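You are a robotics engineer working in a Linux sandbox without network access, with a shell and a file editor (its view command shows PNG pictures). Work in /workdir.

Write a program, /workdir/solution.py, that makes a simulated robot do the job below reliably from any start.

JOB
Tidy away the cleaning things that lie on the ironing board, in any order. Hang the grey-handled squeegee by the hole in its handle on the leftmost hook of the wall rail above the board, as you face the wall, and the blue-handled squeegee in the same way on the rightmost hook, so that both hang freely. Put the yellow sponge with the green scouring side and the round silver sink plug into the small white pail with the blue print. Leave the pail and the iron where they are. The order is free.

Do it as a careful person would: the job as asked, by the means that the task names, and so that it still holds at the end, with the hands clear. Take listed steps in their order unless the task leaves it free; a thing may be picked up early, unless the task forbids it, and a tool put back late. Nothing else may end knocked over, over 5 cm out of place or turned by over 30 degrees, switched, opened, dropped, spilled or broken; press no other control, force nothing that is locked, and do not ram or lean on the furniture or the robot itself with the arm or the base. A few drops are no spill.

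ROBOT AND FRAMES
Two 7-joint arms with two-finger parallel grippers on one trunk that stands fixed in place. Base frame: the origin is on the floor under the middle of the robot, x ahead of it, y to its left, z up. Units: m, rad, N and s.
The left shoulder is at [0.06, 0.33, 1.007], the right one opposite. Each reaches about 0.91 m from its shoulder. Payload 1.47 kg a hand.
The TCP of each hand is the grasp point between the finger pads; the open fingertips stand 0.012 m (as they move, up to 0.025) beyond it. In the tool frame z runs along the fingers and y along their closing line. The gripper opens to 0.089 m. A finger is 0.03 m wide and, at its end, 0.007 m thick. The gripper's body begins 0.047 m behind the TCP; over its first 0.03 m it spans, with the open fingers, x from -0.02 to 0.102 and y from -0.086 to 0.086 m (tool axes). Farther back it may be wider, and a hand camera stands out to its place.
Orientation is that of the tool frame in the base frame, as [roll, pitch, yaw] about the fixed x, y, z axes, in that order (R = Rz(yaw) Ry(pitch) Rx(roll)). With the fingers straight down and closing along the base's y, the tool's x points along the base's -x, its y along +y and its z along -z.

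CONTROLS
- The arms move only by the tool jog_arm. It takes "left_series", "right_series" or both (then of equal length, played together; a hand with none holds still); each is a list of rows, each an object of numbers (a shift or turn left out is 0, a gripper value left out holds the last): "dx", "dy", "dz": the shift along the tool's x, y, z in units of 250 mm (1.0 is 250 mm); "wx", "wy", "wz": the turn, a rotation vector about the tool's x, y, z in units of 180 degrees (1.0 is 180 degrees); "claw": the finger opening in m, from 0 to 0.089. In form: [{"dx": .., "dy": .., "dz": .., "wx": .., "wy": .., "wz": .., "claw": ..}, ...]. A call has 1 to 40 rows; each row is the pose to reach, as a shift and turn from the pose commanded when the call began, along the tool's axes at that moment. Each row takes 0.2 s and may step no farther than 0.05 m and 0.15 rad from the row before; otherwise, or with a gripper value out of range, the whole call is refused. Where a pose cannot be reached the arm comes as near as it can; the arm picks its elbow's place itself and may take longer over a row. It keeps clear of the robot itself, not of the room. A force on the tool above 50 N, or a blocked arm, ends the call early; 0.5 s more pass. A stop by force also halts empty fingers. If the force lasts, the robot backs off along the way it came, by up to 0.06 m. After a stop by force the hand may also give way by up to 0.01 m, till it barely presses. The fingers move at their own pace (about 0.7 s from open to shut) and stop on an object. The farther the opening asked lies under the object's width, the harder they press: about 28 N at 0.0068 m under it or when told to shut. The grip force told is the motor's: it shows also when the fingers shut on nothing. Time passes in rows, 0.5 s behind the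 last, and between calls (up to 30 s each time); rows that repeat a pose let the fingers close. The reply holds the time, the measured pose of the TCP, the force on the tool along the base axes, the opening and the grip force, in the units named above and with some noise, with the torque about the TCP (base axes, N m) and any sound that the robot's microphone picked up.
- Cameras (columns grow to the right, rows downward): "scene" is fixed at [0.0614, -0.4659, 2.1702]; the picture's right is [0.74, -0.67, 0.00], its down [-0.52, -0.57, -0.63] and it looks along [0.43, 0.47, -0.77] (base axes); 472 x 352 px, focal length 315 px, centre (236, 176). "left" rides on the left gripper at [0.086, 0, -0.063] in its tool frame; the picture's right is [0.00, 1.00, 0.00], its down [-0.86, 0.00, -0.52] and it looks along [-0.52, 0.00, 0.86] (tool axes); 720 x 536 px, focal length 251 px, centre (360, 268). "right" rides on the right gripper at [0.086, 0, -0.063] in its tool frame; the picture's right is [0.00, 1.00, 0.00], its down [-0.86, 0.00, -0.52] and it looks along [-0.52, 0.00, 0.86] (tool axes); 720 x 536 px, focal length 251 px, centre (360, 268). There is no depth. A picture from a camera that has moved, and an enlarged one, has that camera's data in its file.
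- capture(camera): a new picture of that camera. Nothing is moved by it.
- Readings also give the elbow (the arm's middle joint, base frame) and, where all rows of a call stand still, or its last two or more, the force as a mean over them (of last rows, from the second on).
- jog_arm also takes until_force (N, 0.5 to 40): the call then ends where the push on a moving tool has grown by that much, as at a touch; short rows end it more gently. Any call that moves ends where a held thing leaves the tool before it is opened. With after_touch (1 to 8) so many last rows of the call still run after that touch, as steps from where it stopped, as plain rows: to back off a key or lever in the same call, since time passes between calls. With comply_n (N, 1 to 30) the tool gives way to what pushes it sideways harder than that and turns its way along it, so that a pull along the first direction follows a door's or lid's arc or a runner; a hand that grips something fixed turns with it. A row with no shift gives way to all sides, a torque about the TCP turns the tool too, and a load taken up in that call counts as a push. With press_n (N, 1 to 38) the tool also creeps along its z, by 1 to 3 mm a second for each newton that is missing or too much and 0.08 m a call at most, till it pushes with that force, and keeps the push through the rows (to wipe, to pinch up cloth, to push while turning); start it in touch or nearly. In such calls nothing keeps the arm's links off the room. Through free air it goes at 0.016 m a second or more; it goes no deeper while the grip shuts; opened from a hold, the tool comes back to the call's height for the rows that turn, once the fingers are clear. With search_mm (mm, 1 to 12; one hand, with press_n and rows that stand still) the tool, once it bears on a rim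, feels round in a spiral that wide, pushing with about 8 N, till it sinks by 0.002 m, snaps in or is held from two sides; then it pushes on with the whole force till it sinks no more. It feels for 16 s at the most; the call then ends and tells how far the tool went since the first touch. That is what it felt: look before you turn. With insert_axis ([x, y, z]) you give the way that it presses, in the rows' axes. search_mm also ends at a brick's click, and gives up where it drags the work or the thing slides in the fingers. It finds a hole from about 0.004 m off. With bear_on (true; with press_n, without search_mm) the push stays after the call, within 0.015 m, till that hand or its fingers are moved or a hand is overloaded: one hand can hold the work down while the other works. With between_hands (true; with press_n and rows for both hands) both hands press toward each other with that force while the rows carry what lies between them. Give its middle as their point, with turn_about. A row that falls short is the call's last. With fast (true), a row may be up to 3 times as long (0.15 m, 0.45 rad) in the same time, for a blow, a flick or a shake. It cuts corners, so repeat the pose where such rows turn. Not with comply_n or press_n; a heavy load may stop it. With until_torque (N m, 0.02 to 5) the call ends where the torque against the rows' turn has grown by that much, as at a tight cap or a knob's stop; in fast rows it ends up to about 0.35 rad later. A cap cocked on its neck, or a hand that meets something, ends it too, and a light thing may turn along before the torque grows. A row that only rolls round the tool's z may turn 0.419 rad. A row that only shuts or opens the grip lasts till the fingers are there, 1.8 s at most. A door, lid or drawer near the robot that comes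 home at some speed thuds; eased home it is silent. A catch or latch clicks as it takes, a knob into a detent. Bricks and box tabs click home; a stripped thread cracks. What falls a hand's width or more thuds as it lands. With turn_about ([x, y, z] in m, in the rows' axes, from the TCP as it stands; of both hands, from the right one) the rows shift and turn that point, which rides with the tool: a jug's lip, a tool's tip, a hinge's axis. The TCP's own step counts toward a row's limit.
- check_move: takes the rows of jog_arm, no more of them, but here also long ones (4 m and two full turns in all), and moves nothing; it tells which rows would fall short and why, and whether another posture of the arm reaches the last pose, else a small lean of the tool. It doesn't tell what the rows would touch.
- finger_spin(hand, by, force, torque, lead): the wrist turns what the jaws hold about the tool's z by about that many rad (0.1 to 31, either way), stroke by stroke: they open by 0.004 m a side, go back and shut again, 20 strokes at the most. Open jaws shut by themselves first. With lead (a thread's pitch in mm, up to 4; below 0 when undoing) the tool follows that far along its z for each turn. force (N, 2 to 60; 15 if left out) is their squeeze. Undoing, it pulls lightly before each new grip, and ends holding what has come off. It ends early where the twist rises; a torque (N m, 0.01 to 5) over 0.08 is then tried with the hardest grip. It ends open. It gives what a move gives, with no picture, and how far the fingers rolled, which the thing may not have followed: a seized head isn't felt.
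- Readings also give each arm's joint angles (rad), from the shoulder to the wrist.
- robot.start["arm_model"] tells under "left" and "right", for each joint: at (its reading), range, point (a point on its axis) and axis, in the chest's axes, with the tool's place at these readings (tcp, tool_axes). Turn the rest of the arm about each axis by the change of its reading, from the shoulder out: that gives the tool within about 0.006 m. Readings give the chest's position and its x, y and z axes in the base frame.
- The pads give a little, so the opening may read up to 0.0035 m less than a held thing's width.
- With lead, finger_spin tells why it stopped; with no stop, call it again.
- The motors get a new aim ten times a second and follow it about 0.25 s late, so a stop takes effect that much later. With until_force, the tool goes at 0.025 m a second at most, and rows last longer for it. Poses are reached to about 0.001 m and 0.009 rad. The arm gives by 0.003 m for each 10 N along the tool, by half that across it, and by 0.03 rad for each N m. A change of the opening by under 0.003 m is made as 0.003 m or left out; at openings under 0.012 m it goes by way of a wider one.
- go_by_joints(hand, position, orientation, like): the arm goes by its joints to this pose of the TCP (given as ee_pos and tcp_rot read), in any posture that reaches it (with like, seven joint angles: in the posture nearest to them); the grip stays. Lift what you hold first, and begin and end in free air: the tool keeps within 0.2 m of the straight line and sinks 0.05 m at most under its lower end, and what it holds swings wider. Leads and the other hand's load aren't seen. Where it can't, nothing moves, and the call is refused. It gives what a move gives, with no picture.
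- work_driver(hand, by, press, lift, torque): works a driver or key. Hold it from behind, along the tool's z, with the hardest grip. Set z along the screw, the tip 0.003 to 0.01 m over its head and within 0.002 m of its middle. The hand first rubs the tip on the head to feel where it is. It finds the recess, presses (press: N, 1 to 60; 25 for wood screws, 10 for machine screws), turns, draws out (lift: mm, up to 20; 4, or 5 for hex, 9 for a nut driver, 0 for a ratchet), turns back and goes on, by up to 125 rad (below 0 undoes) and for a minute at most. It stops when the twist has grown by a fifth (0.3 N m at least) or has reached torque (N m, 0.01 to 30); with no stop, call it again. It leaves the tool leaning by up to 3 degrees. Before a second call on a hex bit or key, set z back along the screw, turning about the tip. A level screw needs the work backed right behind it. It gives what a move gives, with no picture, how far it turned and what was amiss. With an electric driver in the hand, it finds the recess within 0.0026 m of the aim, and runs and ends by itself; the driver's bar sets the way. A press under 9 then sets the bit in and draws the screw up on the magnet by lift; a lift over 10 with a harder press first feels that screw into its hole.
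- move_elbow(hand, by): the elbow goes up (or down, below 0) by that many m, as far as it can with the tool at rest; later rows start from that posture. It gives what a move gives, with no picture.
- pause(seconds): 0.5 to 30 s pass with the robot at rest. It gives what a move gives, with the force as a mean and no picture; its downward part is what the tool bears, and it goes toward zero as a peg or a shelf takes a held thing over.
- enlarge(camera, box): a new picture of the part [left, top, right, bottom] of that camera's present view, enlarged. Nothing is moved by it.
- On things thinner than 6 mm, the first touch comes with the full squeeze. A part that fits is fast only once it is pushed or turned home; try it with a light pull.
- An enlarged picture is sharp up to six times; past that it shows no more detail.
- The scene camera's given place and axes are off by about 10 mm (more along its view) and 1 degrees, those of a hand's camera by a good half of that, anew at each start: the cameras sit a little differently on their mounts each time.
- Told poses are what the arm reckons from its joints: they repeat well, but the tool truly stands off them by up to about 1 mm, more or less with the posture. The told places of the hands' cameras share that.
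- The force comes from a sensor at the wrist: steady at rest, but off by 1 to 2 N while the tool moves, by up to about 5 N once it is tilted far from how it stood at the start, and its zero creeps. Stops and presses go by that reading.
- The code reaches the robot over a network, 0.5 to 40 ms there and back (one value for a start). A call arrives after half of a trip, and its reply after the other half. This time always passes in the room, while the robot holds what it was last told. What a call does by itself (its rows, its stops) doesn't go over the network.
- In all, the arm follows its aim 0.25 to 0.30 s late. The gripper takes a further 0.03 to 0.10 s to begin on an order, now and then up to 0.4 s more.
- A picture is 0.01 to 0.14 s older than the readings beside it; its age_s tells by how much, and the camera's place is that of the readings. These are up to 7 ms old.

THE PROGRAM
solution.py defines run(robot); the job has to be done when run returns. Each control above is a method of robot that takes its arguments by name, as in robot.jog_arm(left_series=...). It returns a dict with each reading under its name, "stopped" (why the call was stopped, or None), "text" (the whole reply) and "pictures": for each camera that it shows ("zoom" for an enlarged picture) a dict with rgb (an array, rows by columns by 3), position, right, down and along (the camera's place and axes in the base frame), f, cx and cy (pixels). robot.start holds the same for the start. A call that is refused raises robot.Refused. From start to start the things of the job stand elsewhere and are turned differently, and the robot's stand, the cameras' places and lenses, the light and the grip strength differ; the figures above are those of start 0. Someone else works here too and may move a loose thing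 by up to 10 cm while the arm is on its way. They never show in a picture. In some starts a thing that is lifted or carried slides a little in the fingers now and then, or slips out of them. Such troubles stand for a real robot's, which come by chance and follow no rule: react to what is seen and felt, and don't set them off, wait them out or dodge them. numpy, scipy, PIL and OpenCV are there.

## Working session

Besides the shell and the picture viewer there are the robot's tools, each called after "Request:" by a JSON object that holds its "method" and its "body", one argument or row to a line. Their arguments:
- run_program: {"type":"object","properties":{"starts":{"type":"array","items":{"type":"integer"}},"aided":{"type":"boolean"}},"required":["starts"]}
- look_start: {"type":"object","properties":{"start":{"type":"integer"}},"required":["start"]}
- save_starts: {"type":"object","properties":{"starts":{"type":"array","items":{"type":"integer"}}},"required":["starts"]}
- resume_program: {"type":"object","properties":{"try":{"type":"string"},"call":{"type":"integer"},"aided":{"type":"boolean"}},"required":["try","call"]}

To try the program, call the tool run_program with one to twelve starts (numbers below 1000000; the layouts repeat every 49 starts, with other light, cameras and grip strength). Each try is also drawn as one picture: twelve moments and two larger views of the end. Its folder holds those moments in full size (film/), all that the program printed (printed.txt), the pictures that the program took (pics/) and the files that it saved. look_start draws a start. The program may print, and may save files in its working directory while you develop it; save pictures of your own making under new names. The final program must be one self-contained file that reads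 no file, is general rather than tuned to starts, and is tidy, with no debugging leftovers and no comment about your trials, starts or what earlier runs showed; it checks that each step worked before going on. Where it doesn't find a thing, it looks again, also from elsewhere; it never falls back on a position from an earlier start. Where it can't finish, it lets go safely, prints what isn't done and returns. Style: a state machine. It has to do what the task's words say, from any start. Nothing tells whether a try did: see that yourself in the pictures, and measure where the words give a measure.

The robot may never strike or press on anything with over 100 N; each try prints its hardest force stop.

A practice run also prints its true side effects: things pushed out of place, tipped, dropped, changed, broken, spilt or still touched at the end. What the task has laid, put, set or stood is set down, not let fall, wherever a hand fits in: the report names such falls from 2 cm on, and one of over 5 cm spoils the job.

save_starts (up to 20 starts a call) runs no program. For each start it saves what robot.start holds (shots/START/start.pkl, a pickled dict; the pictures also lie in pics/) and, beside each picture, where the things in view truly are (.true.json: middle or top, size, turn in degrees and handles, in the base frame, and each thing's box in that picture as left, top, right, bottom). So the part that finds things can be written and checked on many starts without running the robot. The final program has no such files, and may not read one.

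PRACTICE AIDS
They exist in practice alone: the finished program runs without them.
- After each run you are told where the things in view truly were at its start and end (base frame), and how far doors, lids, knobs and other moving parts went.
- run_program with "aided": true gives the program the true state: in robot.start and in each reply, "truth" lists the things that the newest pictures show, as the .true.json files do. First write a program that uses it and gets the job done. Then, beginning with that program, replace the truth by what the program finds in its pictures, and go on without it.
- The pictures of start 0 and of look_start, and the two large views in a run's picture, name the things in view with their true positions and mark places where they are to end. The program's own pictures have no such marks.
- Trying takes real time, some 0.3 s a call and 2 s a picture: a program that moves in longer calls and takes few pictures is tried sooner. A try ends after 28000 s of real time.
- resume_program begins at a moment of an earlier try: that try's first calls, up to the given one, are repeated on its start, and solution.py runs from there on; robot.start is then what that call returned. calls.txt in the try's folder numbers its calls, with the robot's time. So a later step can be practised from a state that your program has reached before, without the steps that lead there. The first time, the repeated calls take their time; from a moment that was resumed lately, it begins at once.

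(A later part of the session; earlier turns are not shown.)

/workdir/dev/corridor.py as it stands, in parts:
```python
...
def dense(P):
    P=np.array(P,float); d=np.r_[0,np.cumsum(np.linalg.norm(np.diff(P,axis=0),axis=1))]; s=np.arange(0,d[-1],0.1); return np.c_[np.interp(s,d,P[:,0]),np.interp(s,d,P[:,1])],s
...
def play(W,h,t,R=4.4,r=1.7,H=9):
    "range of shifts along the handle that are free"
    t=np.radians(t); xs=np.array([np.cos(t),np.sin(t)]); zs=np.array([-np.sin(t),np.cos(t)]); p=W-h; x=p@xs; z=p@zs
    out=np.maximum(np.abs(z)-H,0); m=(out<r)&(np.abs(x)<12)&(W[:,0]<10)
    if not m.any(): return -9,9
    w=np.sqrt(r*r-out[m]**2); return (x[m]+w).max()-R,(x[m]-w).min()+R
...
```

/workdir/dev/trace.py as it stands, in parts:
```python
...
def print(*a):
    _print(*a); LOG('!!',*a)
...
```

```bash
cd /workdir && sed -n 260,520p parts/p9_job.py; cat dev/trace.py; cat dev/ed.py
```

```text
                thing.lying = not thing.done
        if self.plan and self.plan.thing in missing and not self.plan.thing.done:
            raise Trouble(f"the {self.plan.thing.name} is not seen in the pail")
        return self.choose

    # the hooks

    def sight_hook(self):
        """Measures the hook with the same camera that sees the hole, from three sides."""
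        arm, world = self.arm, self.world
        self.measure_hole()
        hook, grip_pose = world.hook(self.plan.thing), inverse(self.held)
        ways = [(style.cost, hanging_path(hook, style, grip_pose)) for style in STYLES]
        self.style = STYLES[arm.go_along(ways, world.aloft(), world.aloft(), 2500)]
        note(self.style, arm.q)
        views = []
        for squeegee in sighting_poses(hook, self.style):
            arm.move(squeegee @ grip_pose)
            views.append(arm.look_closely(apply(hook, HOOK_SURROUNDINGS)))
        self.hook = locate_hook(views, hook)
        if self.hook is None:
            raise Trouble("the hook is not seen clearly")
        return self.thread

    def thread(self):
        """Brings the hole down over the hook's tip. A handle that comes down on the tip instead turns in the fingers."""
        arm, thing = self.arm, self.plan.thing
        self.hook = self.hook @ pose(THREADING_SEARCH[thing.threadings % len(THREADING_SEARCH)])
        thing.threadings += 1
        before, above, *inward = entry_poses(self.hook, self.style)
        self.way_back = []
        for squeegee in (before, above):
            self.measure_hole()
            self.way_back.append(arm.aim)
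            arm.move(squeegee @ inverse(self.held), step=0.012)
        arm.settle(arm.aim, self.held[:3, 3])
        self.unloaded, self.aside = arm.force(), np.zeros(3)
        for k, squeegee in enumerate(inward):
            self.way_back.append(arm.aim)
            self.guide(squeegee)
            if k in THREADING_CHECKS and self.measure_hole() > 0.003:
                raise Trouble("the hole has missed the hook")
        return self.swing

    def swing(self):
        """Swings the threaded squeegee down. From here on the hook has it, and there is no way back."""
        self.way_back = []
        for k, squeegee in enumerate(swing_poses(self.hook, self.style)):
            self.guide(squeegee)
            if k % 3 == 1:
                self.measure_hole()
        return self.test_hook

    def test_hook(self):
        """A light pull down the handle: the hook has to hold against it."""
        arm = self.arm
        if not arm.feel(-(arm.pose @ self.held)[:3, 0], 0.008, 2.5):
            self.way_back = [pose(-BACK_OFF * self.hook[:3, 0]) @ arm.aim]
            raise Trouble("the hook does not hold the squeegee")
        return self.let_go

    def let_go(self):
        self.release(self.plan.grip.opening)
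        self.way_back = []
        self.arm.move(pose(-BACK_OFF * self.hook[:3, 0]) @ self.arm.aim, step=0.012)
        return self.check_hook

    def check_hook(self):
        arm, thing = self.arm, self.plan.thing
        hanging = at_hook(self.hook, [-0.003, 0, -0.003], 89, 0)
        arm.wait(2)
        for side in (None, 0.08, -0.08):
            view = arm.look() if side is None else self.look_from(apply(self.hook, [-0.28, side, -0.1]), apply(self.hook, -0.08 * Z), Z)
            if hangs(view, hanging):
                thing.done, thing.lying = True, False
                return self.choose
        raise Trouble(f"the {thing.name} does not hang on its hook")

    # trouble and the end

    def recover(self):
        """Backs out of the step; goes on with a thing that is still held, else starts afresh from looking."""
        arm = self.arm
        if self.held is not None:
            self.retries += 1
            on_hook = self.hook is not None and np.linalg.norm((inverse(self.hook) @ arm.pose @ self.held)[:3, 3]) < 0.027
            slipped = not self.still_held()
            if on_hook and (slipped or not self.way_back):
                return self.let_go
            if slipped:
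                print(f"the {self.plan.thing.name} has slipped from the hand")
                self.release(self.plan.grip.opening)
        elif self.way_back:
            arm.claw(self.plan.grip.opening)
        self.go_back()
        if self.held is not None:
            return self.carry
        self.plan = None
        return self.set_up

    def give_up(self):
        """Sets what is still held down on the middle line of the board, or on whatever lies there."""
        arm = self.arm
        self.go_back()
        if self.held is not None:
            board = self.world.board
            x, y, height = apply(inverse(board) @ arm.pose, arm.load[:, :3].mean(0))
            arm.move(pose(board[:3, :2] @ [-x, np.clip(y, -0.7, -0.4) - y]) @ arm.aim)
            self.way_back = [arm.aim]
            arm.lower(pose(-height * Z) @ arm.aim, 4.0)
            self.release(self.plan.grip.opening)
            self.go_back()
        return self.report if self.world is None else self.clear_away

    def clear_away(self):
        for arm in (self.arm, self.arm.other):
            self.park(arm)
        return self.report

    def report(self):
        undone = ["everything"] if self.world is None else [thing.name for thing in self.world.things if not thing.done]
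        print("not done: " + ", ".join(undone) if undone else "all is tidied away")

    # what the states share

    def left_to_do(self):
        return [thing for thing in self.world.things if not thing.done and thing.tries < MOST_TRIES]

    def use(self, arm):
        self.park(arm.other)
        self.parked.discard(arm)
        self.arm = arm

    def park(self, arm):
        """Takes the hand out to its own side, fingers down."""
        if arm not in self.parked:
            out = np.sign(arm.kin.shoulder[1])
            ways = [(abs(angle - 70) / 60, [level(arm.kin.shoulder + 0.25 * heading(out * np.radians(angle)) + 0.24 * Z,
                                                  out * np.radians(angle) + np.pi) @ DOWN]) for angle in range(10, 111, 20)]
            arm.go_along(ways, self.world.aloft(), self.world.aloft(), 150)
            self.parked.add(arm)

    def look_from(self, eye, target, camera_side, most_roll=180):
        """A picture of the target from as near to the eye as the arm can get."""
        arm = self.arm
        inward = unit(arm.kin.shoulder + 0.25 * Z - eye)
        ways = []
        for pull, roll in itertools.product(np.arange(0, 0.3, 0.04), (0, 25, -25, 50, -50, 90, -90, 180)):
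            if abs(roll) <= most_roll:
                there = eye + pull * inward
                side = apply(turn(np.radians(roll) * unit(target - there)), camera_side)
                ways.append((10 * pull + min(abs(roll), 60) / 90, [arm.viewpoint(there, target, side)]))
        arm.go_along(ways, self.world.aloft(), self.world.aloft(), 600)
        return arm.look()

    def go_back(self):
        way, self.way_back = self.way_back[::-1], []
        if way:
            self.arm.move(*way, step=0.015)

    def take_load(self, held):
        self.held = held
        self.arm.load = moved_balls(held, self.plan.thing.shape.balls)

    def release(self, opening):
        self.arm.claw(opening)
        self.held, self.arm.load = None, NO_LOAD
        self.plan.thing.lying = True

    def grip_is_right(self):
        grip = self.plan.grip
        return max(grip.squeeze - 0.003, 0.45 * grip.width) < self.arm.gap < grip.width + 0.007

    def still_held(self):
        thing = self.plan.thing
        self.arm.wait(1)
        if thing is not self.world.sponge:
            return self.grip_is_right()
        return thing.coloured([self.arm.look()], apply(self.arm.pose, BETWEEN_THE_PADS)) > 0.5

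    def check_hold(self):
        if not self.still_held():
            raise Trouble(f"the {self.plan.thing.name} is not in the hand")

    def measure_hole(self):
        """Finds anew where the squeegee's hole is in the hand and tells how far it has moved."""
        arm = self.arm
        self.check_hold()
        before = arm.pose @ self.held
        pads = apply(inverse(self.held), (finger_reach(HANDLE_WIDTH) - PAD_BEHIND_TIP) * Z)
        now = locate_handle(arm.look_closely(apply(before, HANDLE_SURROUNDINGS)), before, pads)
        if now is None:
            raise Trouble(f"the hole of the {self.plan.thing.name} is not seen")
        self.take_load(inverse(arm.pose) @ now)
        return np.linalg.norm(now[:3, 3] - before[:3, 3])

    def guide(self, squeegee):
        """Brings the squeegee to this pose on the hook, giving way to the wire's push."""
        arm = self.arm
        for _ in range(4):
            arm.move(pose(self.aside) @ squeegee @ inverse(self.held), step=0.006)
            push = arm.force() - self.unloaded
            note("guide", (push @ squeegee[:3, :3]).round(1), (self.aside @ self.hook[:3, :3] * 1000).round(1))
            if np.linalg.norm(push) < 2.5:
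                return
            self.aside += GIVE * push
        if np.linalg.norm(push) > 8:
            raise Trouble("the hole binds on the hook")


HOOK_SURROUNDINGS = np.array([[-0.025, 0.02, -0.015], [-0.025, -0.02, -0.015], [0.015, 0.02, 0.055], [0.015, -0.02, 0.055]])
HANDLE_SURROUNDINGS = np.array([[0.03, 0.03, 0.015], [0.03, -0.03, 0.015], [-0.06, 0.03, 0], [-0.06, -0.03, 0]])
BETWEEN_THE_PADS = plane_grid(pose(0.012 * Z), [-0.01, -0.012], [0.011, 0.013], 0.004)
THREADING_SEARCH = 0.0018 * np.array([0 * X, 0 * X, Y, -Y, -X, X])
THREADING_CHECKS = (1, 2, 4)
GIVE = 0.00015


def nearest_alike(thing, before):
    """Of the poses in which the thing looks the same, the one nearest to its earlier pose."""
    if thing.hook is None and thing.frame[:3, 0] @ before[:3, 0] < 0:
        return thing.frame @ turn(np.pi * Z)
    return thing.frame


def locate_hook(views, guess):
    shifts = np.array(list(itertools.product(np.arange(-0.012, 0.0121, 0.002), repeat=3)))
    frames = guess @ twist(np.c_[shifts, 0 * shifts])
    frame = HOOK.fit(views, frames[HOOK.score(views, frames, 0.001).argmax()], [0.0012, 0.001, 0.0015, 0, 0, 0], 0.0004)
    quality = HOOK.quality(views, frame, 0.0004)
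    note("hook", frame[:3, 3].round(4), (untwist(inverse(guess) @ frame)[:3] * 1000).round(1), round(quality, 2))
    return frame if quality > 0.1 else None


def locate_handle(view, guess, pads):
    """The squeegee may have slid in the fingers, and turned between their pads."""
    frame = guess
    for freedom in (1, 0.4):
        frame = HANDLE.fit([view], frame, freedom * np.array([0.003, 0.001, 0.0015, 0.012, 0.06, 0.012]), 0.0003, pivot=pads)
    quality = HANDLE.quality([view], frame, 0.0003)
    note("handle", (untwist(inverse(guess) @ frame) * 1000).round(1), round(quality, 2))
    return frame if quality > 0.1 else None


def hangs(view, hanging):
    frame = SQUEEGEE.fit([view], hanging, [0.002, 0.002, 0.002, 0.1, 0.05, 0.04], 0.001)
    quality = SQUEEGEE.quality([view], frame, 0.001)
    note("hangs", (untwist(inverse(hanging) @ frame) * 1000).round(1), round(quality, 2))
    return quality > 0.12


def run(robot):
    Job(robot).run()


# ---- development only
import pickle
np.set_printoptions(precision=4,suppress=True,linewidth=200)
class TR:
    tag='start'; n=0; rig=None
    def save(name,x): pickle.dump(x,open(name+'.pkl','wb'))
    def state(job,st):
        TR.tag=st.__name__; TR.job=job
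        p=job.plan
        extra=(p.thing.name,p.arm.hand,'lean %.0f'%np.degrees(np.arctan2(p.grip.pose[2,0],abs(p.grip.pose[2,2]))),'cost %.1f'%p.cost,'shift' if p.place is not None else '') if TR.tag=='approach' else ()
        LOG('>',TR.tag,'t=%.0f'%job.rig.readings['clock'],'call',TR.calls,*extra)
    def found(th,q,frame,n):
        LOG('    found',th.name,'q%.2f'%q,frame[:2,3].round(4),'%.0f'%np.degrees(bearing(frame)),'searched' if n>1 else '')
    calls=0
    def jogged(arm,pred,plan,n):
        d=posture_distance(arm.q,pred); LOG('    jog',n,'pred %.2f plan %.2f'%(d,posture_distance(arm.q,plan)),*((pred.round(2),arm.q.round(2)) if d>0.2 else ()))
def LOG(*a):
    with open('log.txt','a') as f: _print(*a,file=f)
_print=print
def print(*a):
    _print(*a); LOG('!!',*a)
_note=Rig.note
def _noted(self,reply):
    TR.calls+=1
    if reply.get('stopped'): LOG('   stopped:',reply['stopped'])
    if 'heard' in reply.get('text','') or 'sound' in reply.get('text',''): LOG('   text:',[l for l in reply['text'].split('\n') if 'heard' in l or 'sound' in l])
    return _note(self,reply)
Rig.note=_noted
def note(*a): LOG('  #',*a)
_view=Arm.view
def _traced(self,picture):
    v=_view(self,picture); TR.n+=1
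    TR.save(f'v{TR.n:03d}_{TR.tag}_{self.hand}',dict(rgb=cv2.imencode('.png',v.rgb)[1],told=v.told,f=v.f,centre=v.centre,mount=self.mount,cast=self.cast,tool=self.pose,gap=self.gap,
        other=self.other.body() if hasattr(self.rig,'arms') else NO_LOAD,truth=self.rig.readings.get('truth'),held=getattr(getattr(TR,'job',None),'held',None)))
    LOG('    view',TR.n)
    return v
Arm.view=_traced

_call=Arm.call
def _called(self,control,**a):
    if 'like' not in a: return _call(self,control,**a)
    q0=self.q; t0=self.rig.readings['clock']; like=np.array(a['like']); rec=dict(hand=self.hand,q0=q0,like=like,other=self.other.q,gap=self.gap)
    try: r=_call(self,control,**a); rec.update(q=self.q,dt=self.rig.readings['clock']-t0,stopped=r)
    except Trouble as t:
        rec.update(refused=str(t)); LOG('   JOINT refused',q0,like); raise
    finally:
        with open('joints.pkl','ab') as f: pickle.dump(rec,f)
    if posture_distance(self.q,like)>0.35 and not r: LOG('   JOINT off %.2f'%posture_distance(self.q,like),'dt %.1f'%rec['dt'],q0,like,self.q)
    return r
Arm.call=_called
class Ed:
    def __init__(s,name):
        import glob; s.p=glob.glob(f'/workdir/parts/{name}*')[0] if not name.startswith('/') else name; s.s=open(s.p).read()
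    def rep(s,a,b):
        assert s.s.count(a)==1,(s.s.count(a),a); s.s=s.s.replace(a,b); open(s.p,'w').write(s.s); return s
    def cut(s,a,b,new):
        assert s.s.count(a)==1,(s.s.count(a),a); i=s.s.index(a); j=len(s.s) if b is None else s.s.index(b,i+1); s.s=s.s[:i]+new+s.s[j:]; open(s.p,'w').write(s.s); return s
```

```bash
cd /workdir && cat dev/e7.py; cat dev/corridor.py; ls runs; cat dev/vv.py; cat dev/t_plan.py
```

```text
# experiment: squeegees only, probing the hole's play on the wire
def _where(job,label,f=None):
    arm=job.arm; moved=job.measure_hole(); p=inverse(job.hook)@arm.pose@job.held
    tilt=np.degrees(np.arctan2(-p[0,2],p[2,2]))
    LOG('  # AT',label,'%.2f %.2f %.2f tilt %.1f'%(*(p[:3,3]*1e3),tilt),'moved %.1f'%(moved*1e3),((arm.force()-job.unloaded)@(arm.pose@job.held)[:3,:3]).round(1))
def thread(self):
    arm=self.arm; before,above,*inward=entry_poses(self.hook,self.style)
    for sq in(before,above): self.measure_hole(); arm.move(sq@inverse(self.held),step=0.012)
    arm.settle(arm.aim,self.held[:3,3],0.0004); self.unloaded,self.aside=arm.force(),np.zeros(3); _where(self,'above')
    th=np.radians(self.style.entry+2)
    def at(z,x=None): return at_hook(self.hook,[(-17-(z-8.3)/2*np.tan(th) if x is None else x)/1e3,0,z/1e3],np.degrees(th),self.style.spin)
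    def goto(sq): arm.move(sq@inverse(self.held),step=0.003); arm.settle(arm.aim,self.held[:3,3],0.0004)
    goto(at(33,-17-9*np.tan(th))); _where(self,'z33')
    for z in(22,18,25,27.5,30):
        goto(at(z)); _where(self,'z%g'%z)
        for name,axis,s in(('+x',0,1),('-x',0,-1))+((('+y',1,1),('-y',1,-1)) if z==22 else ()):
            ok=arm.feel(s*at(z)[:3,axis] if self.style.spin==0 else s*self.hook[:3,axis],0.0055,1.2); _where(self,'z%g %s %s'%(z,name,ok)); goto(at(z))
    goto(at(36,-17-9*np.tan(th)))
    self.way_back=[before@inverse(self.held)]; self.go_back()
    return _thread(self)
_thread=Job.thread; Job.thread=thread
_guide=Job.guide
def _guided(self,sq):
    _guide(self,sq); LOG('  # err',((inverse(self.hook)@self.arm.pose@self.held)[:3,3]*1e3).round(1),((inverse(self.hook)@sq)[:3,3]*1e3).round(1))
Job.guide=_guided
_choose=Job.choose
def choose(self):
    self.world.plug.tries=self.world.sponge.tries=99
    if sum(t.threadings for t in self.world.things)>=3: return self.report
    return _choose(self)
Job.choose=choose
import numpy as np
def dense(P):
    P=np.array(P,float); d=np.r_[0,np.cumsum(np.linalg.norm(np.diff(P,axis=0),axis=1))]; s=np.arange(0,d[-1],0.1); return np.c_[np.interp(s,d,P[:,0]),np.interp(s,d,P[:,1])],s
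A=[(-18.2,19.5),(-18,13),(-17.3,8),(-15.3,3.5),(-12.5,.5),(-8,-1.7),(7,-1.7),(11.8,.5),(13.8,5),(13.8,40)]
B=[(-18.2,19.5)]+[(-2-16.2*np.cos(a),14.5-16.2*np.sin(a)) for a in np.radians(np.arange(0,181,10))]
D=[(-18.2,19.5),(-17.2,6),(-10,-1.7),(9,-1.7),(13.8,5),(13.8,40)]
def play(W,h,t,R=4.4,r=1.7,H=9):
    "range of shifts along the handle that are free"
    t=np.radians(t); xs=np.array([np.cos(t),np.sin(t)]); zs=np.array([-np.sin(t),np.cos(t)]); p=W-h; x=p@xs; z=p@zs
    out=np.maximum(np.abs(z)-H,0); m=(out<r)&(np.abs(x)<12)&(W[:,0]<10)
    if not m.any(): return -9,9
    w=np.sqrt(r*r-out[m]**2); return (x[m]+w).max()-R,(x[m]-w).min()+R
if __name__=='__main__':
    WA,s=dense(A)
    for name,P in(('A',A),('B',B),('D',D)):
        W,_=dense(P); print(name)
        for d in np.arange(2,30,2.):
            h=WA[int(d*10)]; pl=np.array([np.diff(play(W,h,t))[0] for t in range(-10,101)]); ok=np.flatnonzero(pl>0)-10
            print('  ',h.round(1),'tilt',(ok.min(),ok.max()) if len(ok) else None,'best',pl.argmax()-10,pl.max().round(1))
    rows=[(-17,10.9,20),(-14.6,9.8,24),(-13.8,8.2,32),(-12.9,6.3,40),(-11.8,3.8,50),(-10,2,60),(-8.5,1.2,66),(-6.5,.3,74),(-4.5,-.5,82)]
    for x,z,t in rows: print((x,z,t),[np.round(play(dense(P)[0],np.array([x,z]),t),1).tolist() for P in(A,B,D)])
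004_start0
005_start22
006_start22
006_start39
007_start22
008_start39
009_start39
010_start39
011_start39
012_start39
013_start39
014_start39
015_start39
016_start39
017_start39
018_start39
019_start39
020_start18
020_start19
020_start23
020_start30
020_start41
020_start8
021_start39
021_start6
022_start39
023_start18
023_start30
023_start39
023_start6
024_start6
025_start6
026_start18
026_start30
026_start39
026_start6
027_start19
027_start30
027_start6
028_start18
028_start6
029_start6
from devlib import *
# vv.py run cols scale n1 n2 ...
r=glob.glob(f'runs/{sys.argv[1]}*')[0]; ims=[];L=[]
for n in sys.argv[4:]:
    f=glob.glob(f'{r}/v{int(n):03d}*')[0]; v=lv(f); im=v.rgb.copy(); im[v.clear==0]=im[v.clear==0]//4*3+np.array([40,0,0],np.uint8)
    d=pickle.load(open(f,'rb'))
    if d.get('held') is not None and v.f>300: draw(v,HANDLE,v.tool@d['held'],im)
    ims.append(im); L.append(v.name)
mont(ims,'view/a.png',int(sys.argv[2]),float(sys.argv[3]),L)
from devlib import *
for s in eval(sys.argv[1]):
    d,t=shot(s); rig=Rig(Fake(d,t)); w=true_world(s); out=f'{s:2d}'; t0=time.time(); shifts=0
    while shifts<4:
        todo=[th for th in w.things if not th.done]; plan=None; U={}
        if not todo: break
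        for th in todo:
            if th is w.sponge and not w.plug.done: continue
            U[th]={a:useful_grips(w,a,th) for a in rig.arms.values()}; plan=plan_direct(w,th,U[th])
            if plan: break
        if not plan:
            for th in U:
                plan=plan_shift(w,th,U[th],rig.random)
                if plan: break
        if not plan: out+=' STUCK '+str([(th.name,[len(g) for g in U[th].values()]) for th in U]); break
        lean=np.degrees(np.arctan2(plan.grip.pose[2,0],abs(plan.grip.pose[2,2])))
        out+=' | %s%s %s %.0f c%.1f'%('SHIFT ' if plan.place is not None else '',plan.thing.name[:4],plan.arm.hand[0],lean,plan.cost)
        if plan.place is None: plan.thing.done=True; plan.thing.lying=False
        else: plan.thing.frame=plan.place; shifts+=1
    print(out,'%.0fs'%(time.time()-t0),flush=True)
```

View /workdir/start0/pics/000_scene.png

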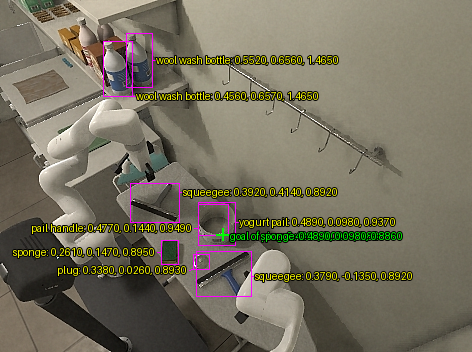

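```bash
cd /workdir && cat > /tmp/c1.py <<'E'
import sys; sys.path.insert(0,'dev')
from corridor import *
E=[(-18.2,7.5,25,3),(-18.2,5.3,21.5,2),(-18.2,2.7,18,1),(-18.1,0,14.5,0),(-17.2,0,11.8,0)]
for e in (8,14,20):
    print('entry',e)
    for x,u,z,t in E:
        h=np.array([x-u*np.sin(np.radians(e+t)),z]); print('  ',h.round(1),e+t,[np.round(play(dense(P)[0],h,e+t),1).tolist() for P in(A,B,D)])
S=[(-16.3,9.5,20),(-15.1,7.2,26),(-14.3,5.9,32),(-13.4,4.9,38),(-12.4,4.0,44),(-11.4,2.8,50),(-10,1.6,58),(-8.2,0.6,66),(-6.2,-0.3,74),(-4,-0.8,82)]
for x,z,t in S: print((x,z,t),[np.round(play(dense(P)[0],np.array([x,z]),t),1).tolist() for P in(A,B,D)])
print()
S=[(-16.3,9,19),(-15.1,6.8,25),(-14.0,5.2,32),(-12.8,3.9,40),(-11.2,2.5,49),(-9.7,1.4,58),(-8,0.5,66),(-6,-0.3,74),(-4,-0.8,82)]
for x,z,t in S: print((x,z,t),[np.round(play(dense(P)[0],np.array([x,z]),t),1).tolist() for P in(A,B,D)])
E
python3 /tmp/c1.py; grep -v "view\|jog\|found" runs/029_start6/log.txt | tail -60
```

```text
entry 8
   [-19.6  25. ] 11 [[-2.3, 2.5], [-2.3, 2.4], [-2.3, 2.6]]
   [-19.1  21.5] 10 [[-2.1, 2.3], [-2.1, 2.2], [-2.1, 2.6]]
   [-18.6  18. ] 9 [[-2.0, 2.5], [-2.0, 2.4], [-2.0, 2.5]]
   [-18.1  14.5] 8 [[-2.0, 2.6], [-1.2, 2.5], [-2.1, 2.4]]
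   [-17.2  11.8] 8 [[-1.2, 2.1], [0.2, 1.9], [-0.8, 1.9]]
entry 14
   [-20.4  25. ] 17 [[-2.2, 2.3], [-2.2, 2.2], [-2.2, 2.4]]
   [-19.7  21.5] 16 [[-1.8, 1.9], [-1.8, 1.8], [-1.8, 2.1]]
   [-18.9  18. ] 15 [[-1.6, 1.8], [-1.6, 2.0], [-1.6, 1.8]]
   [-18.1  14.5] 14 [[-1.6, 1.9], [-1.6, 2.2], [-1.6, 1.5]]
   [-17.2  11.8] 14 [[-1.8, 1.7], [-1.1, 1.9], [-1.8, 1.3]]
entry 20
   [-21.1  25. ] 23 [[-2.2, 2.0], [-2.2, 1.9], [-2.2, 2.2]]
   [-20.2  21.5] 22 [[-1.6, 1.4], [-1.6, 1.3], [-1.6, 1.7]]
   [-19.2  18. ] 21 [[-1.3, 1.0], [-1.3, 1.3], [-1.3, 1.0]]
   [-18.1  14.5] 20 [[-1.1, 1.2], [-1.1, 1.6], [-1.1, 0.6]]
   [-17.2  11.8] 20 [[-1.0, 1.3], [-1.0, 1.7], [-1.0, 0.7]]
(-16.3, 9.5, 20) [[-1.3, 1.3], [-0.7, 1.7], [-1.3, 0.7]]
(-15.1, 7.2, 26) [[-1.4, 0.9], [-0.1, 1.5], [-1.3, 0.3]]
(-14.3, 5.9, 32) [[-1.1, 0.6], [-0.0, 1.5], [-1.0, 0.3]]
(-13.4, 4.9, 38) [[-0.8, 0.3], [-0.4, 1.4], [-0.8, 0.4]]
(-12.4, 4.0, 44) [[-0.8, 0.2], [-0.6, 1.3], [-0.7, 0.5]]
(-11.4, 2.8, 50) [[-0.5, 0.2], [-0.5, 1.5], [-0.5, 0.2]]
(-10, 1.6, 58) [[-0.7, 0.4], [-0.5, 1.7], [-0.7, -0.1]]
(-8.2, 0.6, 66) [[-1.0, 0.7], [-0.5, 1.8], [-1.1, -0.1]]
(-6.2, -0.3, 74) [[-1.5, 0.9], [-0.3, 1.9], [-1.4, 0.3]]
(-4, -0.8, 82) [[-1.8, 1.3], [-0.2, 1.9], [-1.4, 1.0]]

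(-16.3, 9, 19) [[-1.4, 1.4], [0.0, 1.8], [-1.4, 0.9]]
(-15.1, 6.8, 25) [[-0.7, 1.1], [0.7, 1.7], [-1.2, 0.5]]
(-14.0, 5.2, 32) [[0.2, 0.7], [0.8, 1.6], [0.2, 0.4]]
(-12.8, 3.9, 40) [[0.3, 0.5], [0.4, 1.6], [0.3, 0.7]]
(-11.2, 2.5, 49) [[0.1, 0.3], [0.2, 1.6], [0.1, 0.3]]
(-9.7, 1.4, 58) [[-0.4, 0.5], [-0.2, 1.7], [-0.4, -0.1]]
(-8, 0.5, 66) [[-0.9, 0.7], [-0.3, 1.8], [-0.9, -0.1]]
(-6, -0.3, 74) [[-1.5, 0.8], [-0.2, 1.9], [-1.5, 0.3]]
(-4, -0.8, 82) [[-1.8, 1.3], [-0.2, 1.9], [-1.4, 1.0]]
  # feel 0.1
  # feel 0.0
  # feel 0.1
  # feel 0.1
  # feel -0.0
  # handle [-0.   0.1  0.5  0.3 -7.9  0.3] 0.37
  # AT z30 -x False -25.43 0.53 29.48 tilt 16.3 moved 0.5 [0.1 0.3 0.4]
  # handle [ 0.2  0.3  0.3  0.2 -6.5 -0.2] 0.37
  # handle [ 0.1 -0.  -0.1  0.3 -0.7 -0.3] 0.37
  # guide [ 0.3 -0.1  0.1] [0. 0. 0.]
  # err [-19.2   0.2  25.8] [-19.8  -0.   26. ]
  # guide [ 0.1  0.1 -0.2] [0. 0. 0.]
  # err [-18.6   1.   21.3] [-18.9  -0.   22. ]
  # handle [-0.2 -0.2  0.7 -0.  -9.6 -0.1] 0.37
  # guide [-0.  -0.   0.3] [0. 0. 0.]
  # err [-17.8   1.   16.9] [-18.2   0.   17.5]
  # handle [ 0.2 -0.  -0.2  2.9  2.9 -0.7] 0.37
  # guide [ 0.1  0.2 -0.1] [0. 0. 0.]
  # err [-17.4   0.7  13.2] [-17.6  -0.   14. ]
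  # guide [0.5 0.2 0.8] [0. 0. 0.]
  # err [-16.6   0.3  10.2] [-17.    0.   10.9]
  # handle [ -0.1  -0.1   1.7  -4.3 -25.1   1.3] 0.36
> swing t=1420 call 1350
  # guide [-3.8 -0.5  0.7] [0. 0. 0.]
  # guide [-3.8 -0.5  0.6] [-0.6 -0.1 -0.1]
  # guide [-1.7  0.2 -0.7] [-1.1 -0.2 -0.3]
  # err [-15.2  -0.    8.2] [-14.6  -0.    9.8]
  # guide [-3.8 -0.6  0.7] [-1.1 -0.2 -0.3]
  # guide [-0.1 -0.2 -0.1] [-1.7 -0.2 -0.5]
  # err [-14.6  -0.3   6.1] [-13.8   0.    8.2]
  # handle [  0.5   0.    1.8   4.9 -36.    1.1] 0.38
  # guide [ 0.2 -0.   0.7] [-1.7 -0.2 -0.5]
  # err [-14.2  -0.5   5. ] [-12.9  -0.    6.3]
  # guide [ 2.2 -0.8  0.2] [-1.7 -0.2 -0.5]
  # err [-12.7  -0.5   2.3] [-11.8  -0.    3.8]
  # guide [-0.7 -1.2 -0. ] [-1.7 -0.2 -0.5]
  # err [-10.7  -0.1  -0.1] [-10.  -0.   2.]
  # handle [ -0.4   0.1   2.4  -1.8 -28.6   0.5] 0.36
  # guide [-1.1 -0.9  0. ] [-1.7 -0.2 -0.5]
  # err [-9.1 -0.1 -0.9] [-8.5  0.   1.2]
  # guide [-2.6 -0.9  0.2] [-1.7 -0.2 -0.5]
  # guide [-2.6 -0.9  0.3] [-1.8 -0.4 -0.9]
  # guide [-2.7 -1.1  0.2] [-1.9 -0.5 -1.2]
  # guide [-2.3 -0.8  0.1] [-2.1 -0.7 -1.6]
  # err [-7.6 -0.8 -2.2] [-6.5  0.   0.3]
  # guide [-2.8 -0.8  0.8] [-2.1 -0.7 -1.6]
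  # guide [-2.8 -0.9  0.8] [-2.3 -0.8 -2. ]
  # guide [-2.8 -0.9  0.8] [-2.4 -0.9 -2.4]
  # guide [-2.7 -0.9  1. ] [-2.6 -1.1 -2.8]
  # err [-5.8 -0.6 -4.2] [-4.5  0.  -0.5]
  # handle [ -0.1  -0.1   1.9   5.  -22.8  -4.3] 0.36
> test_hook t=1460 call 1390
  # feel 3.6
> let_go t=1463 call 1393
> check_hook t=1466 call 1395
  # hangs [ -0.3   0.5  -0.5 -15.2  18.7   3.6] 0.25
> choose t=1468 call 1397
> clear_away t=1468 call 1397
> report t=1479 call 1400
!! not done: sink plug, sponge
```

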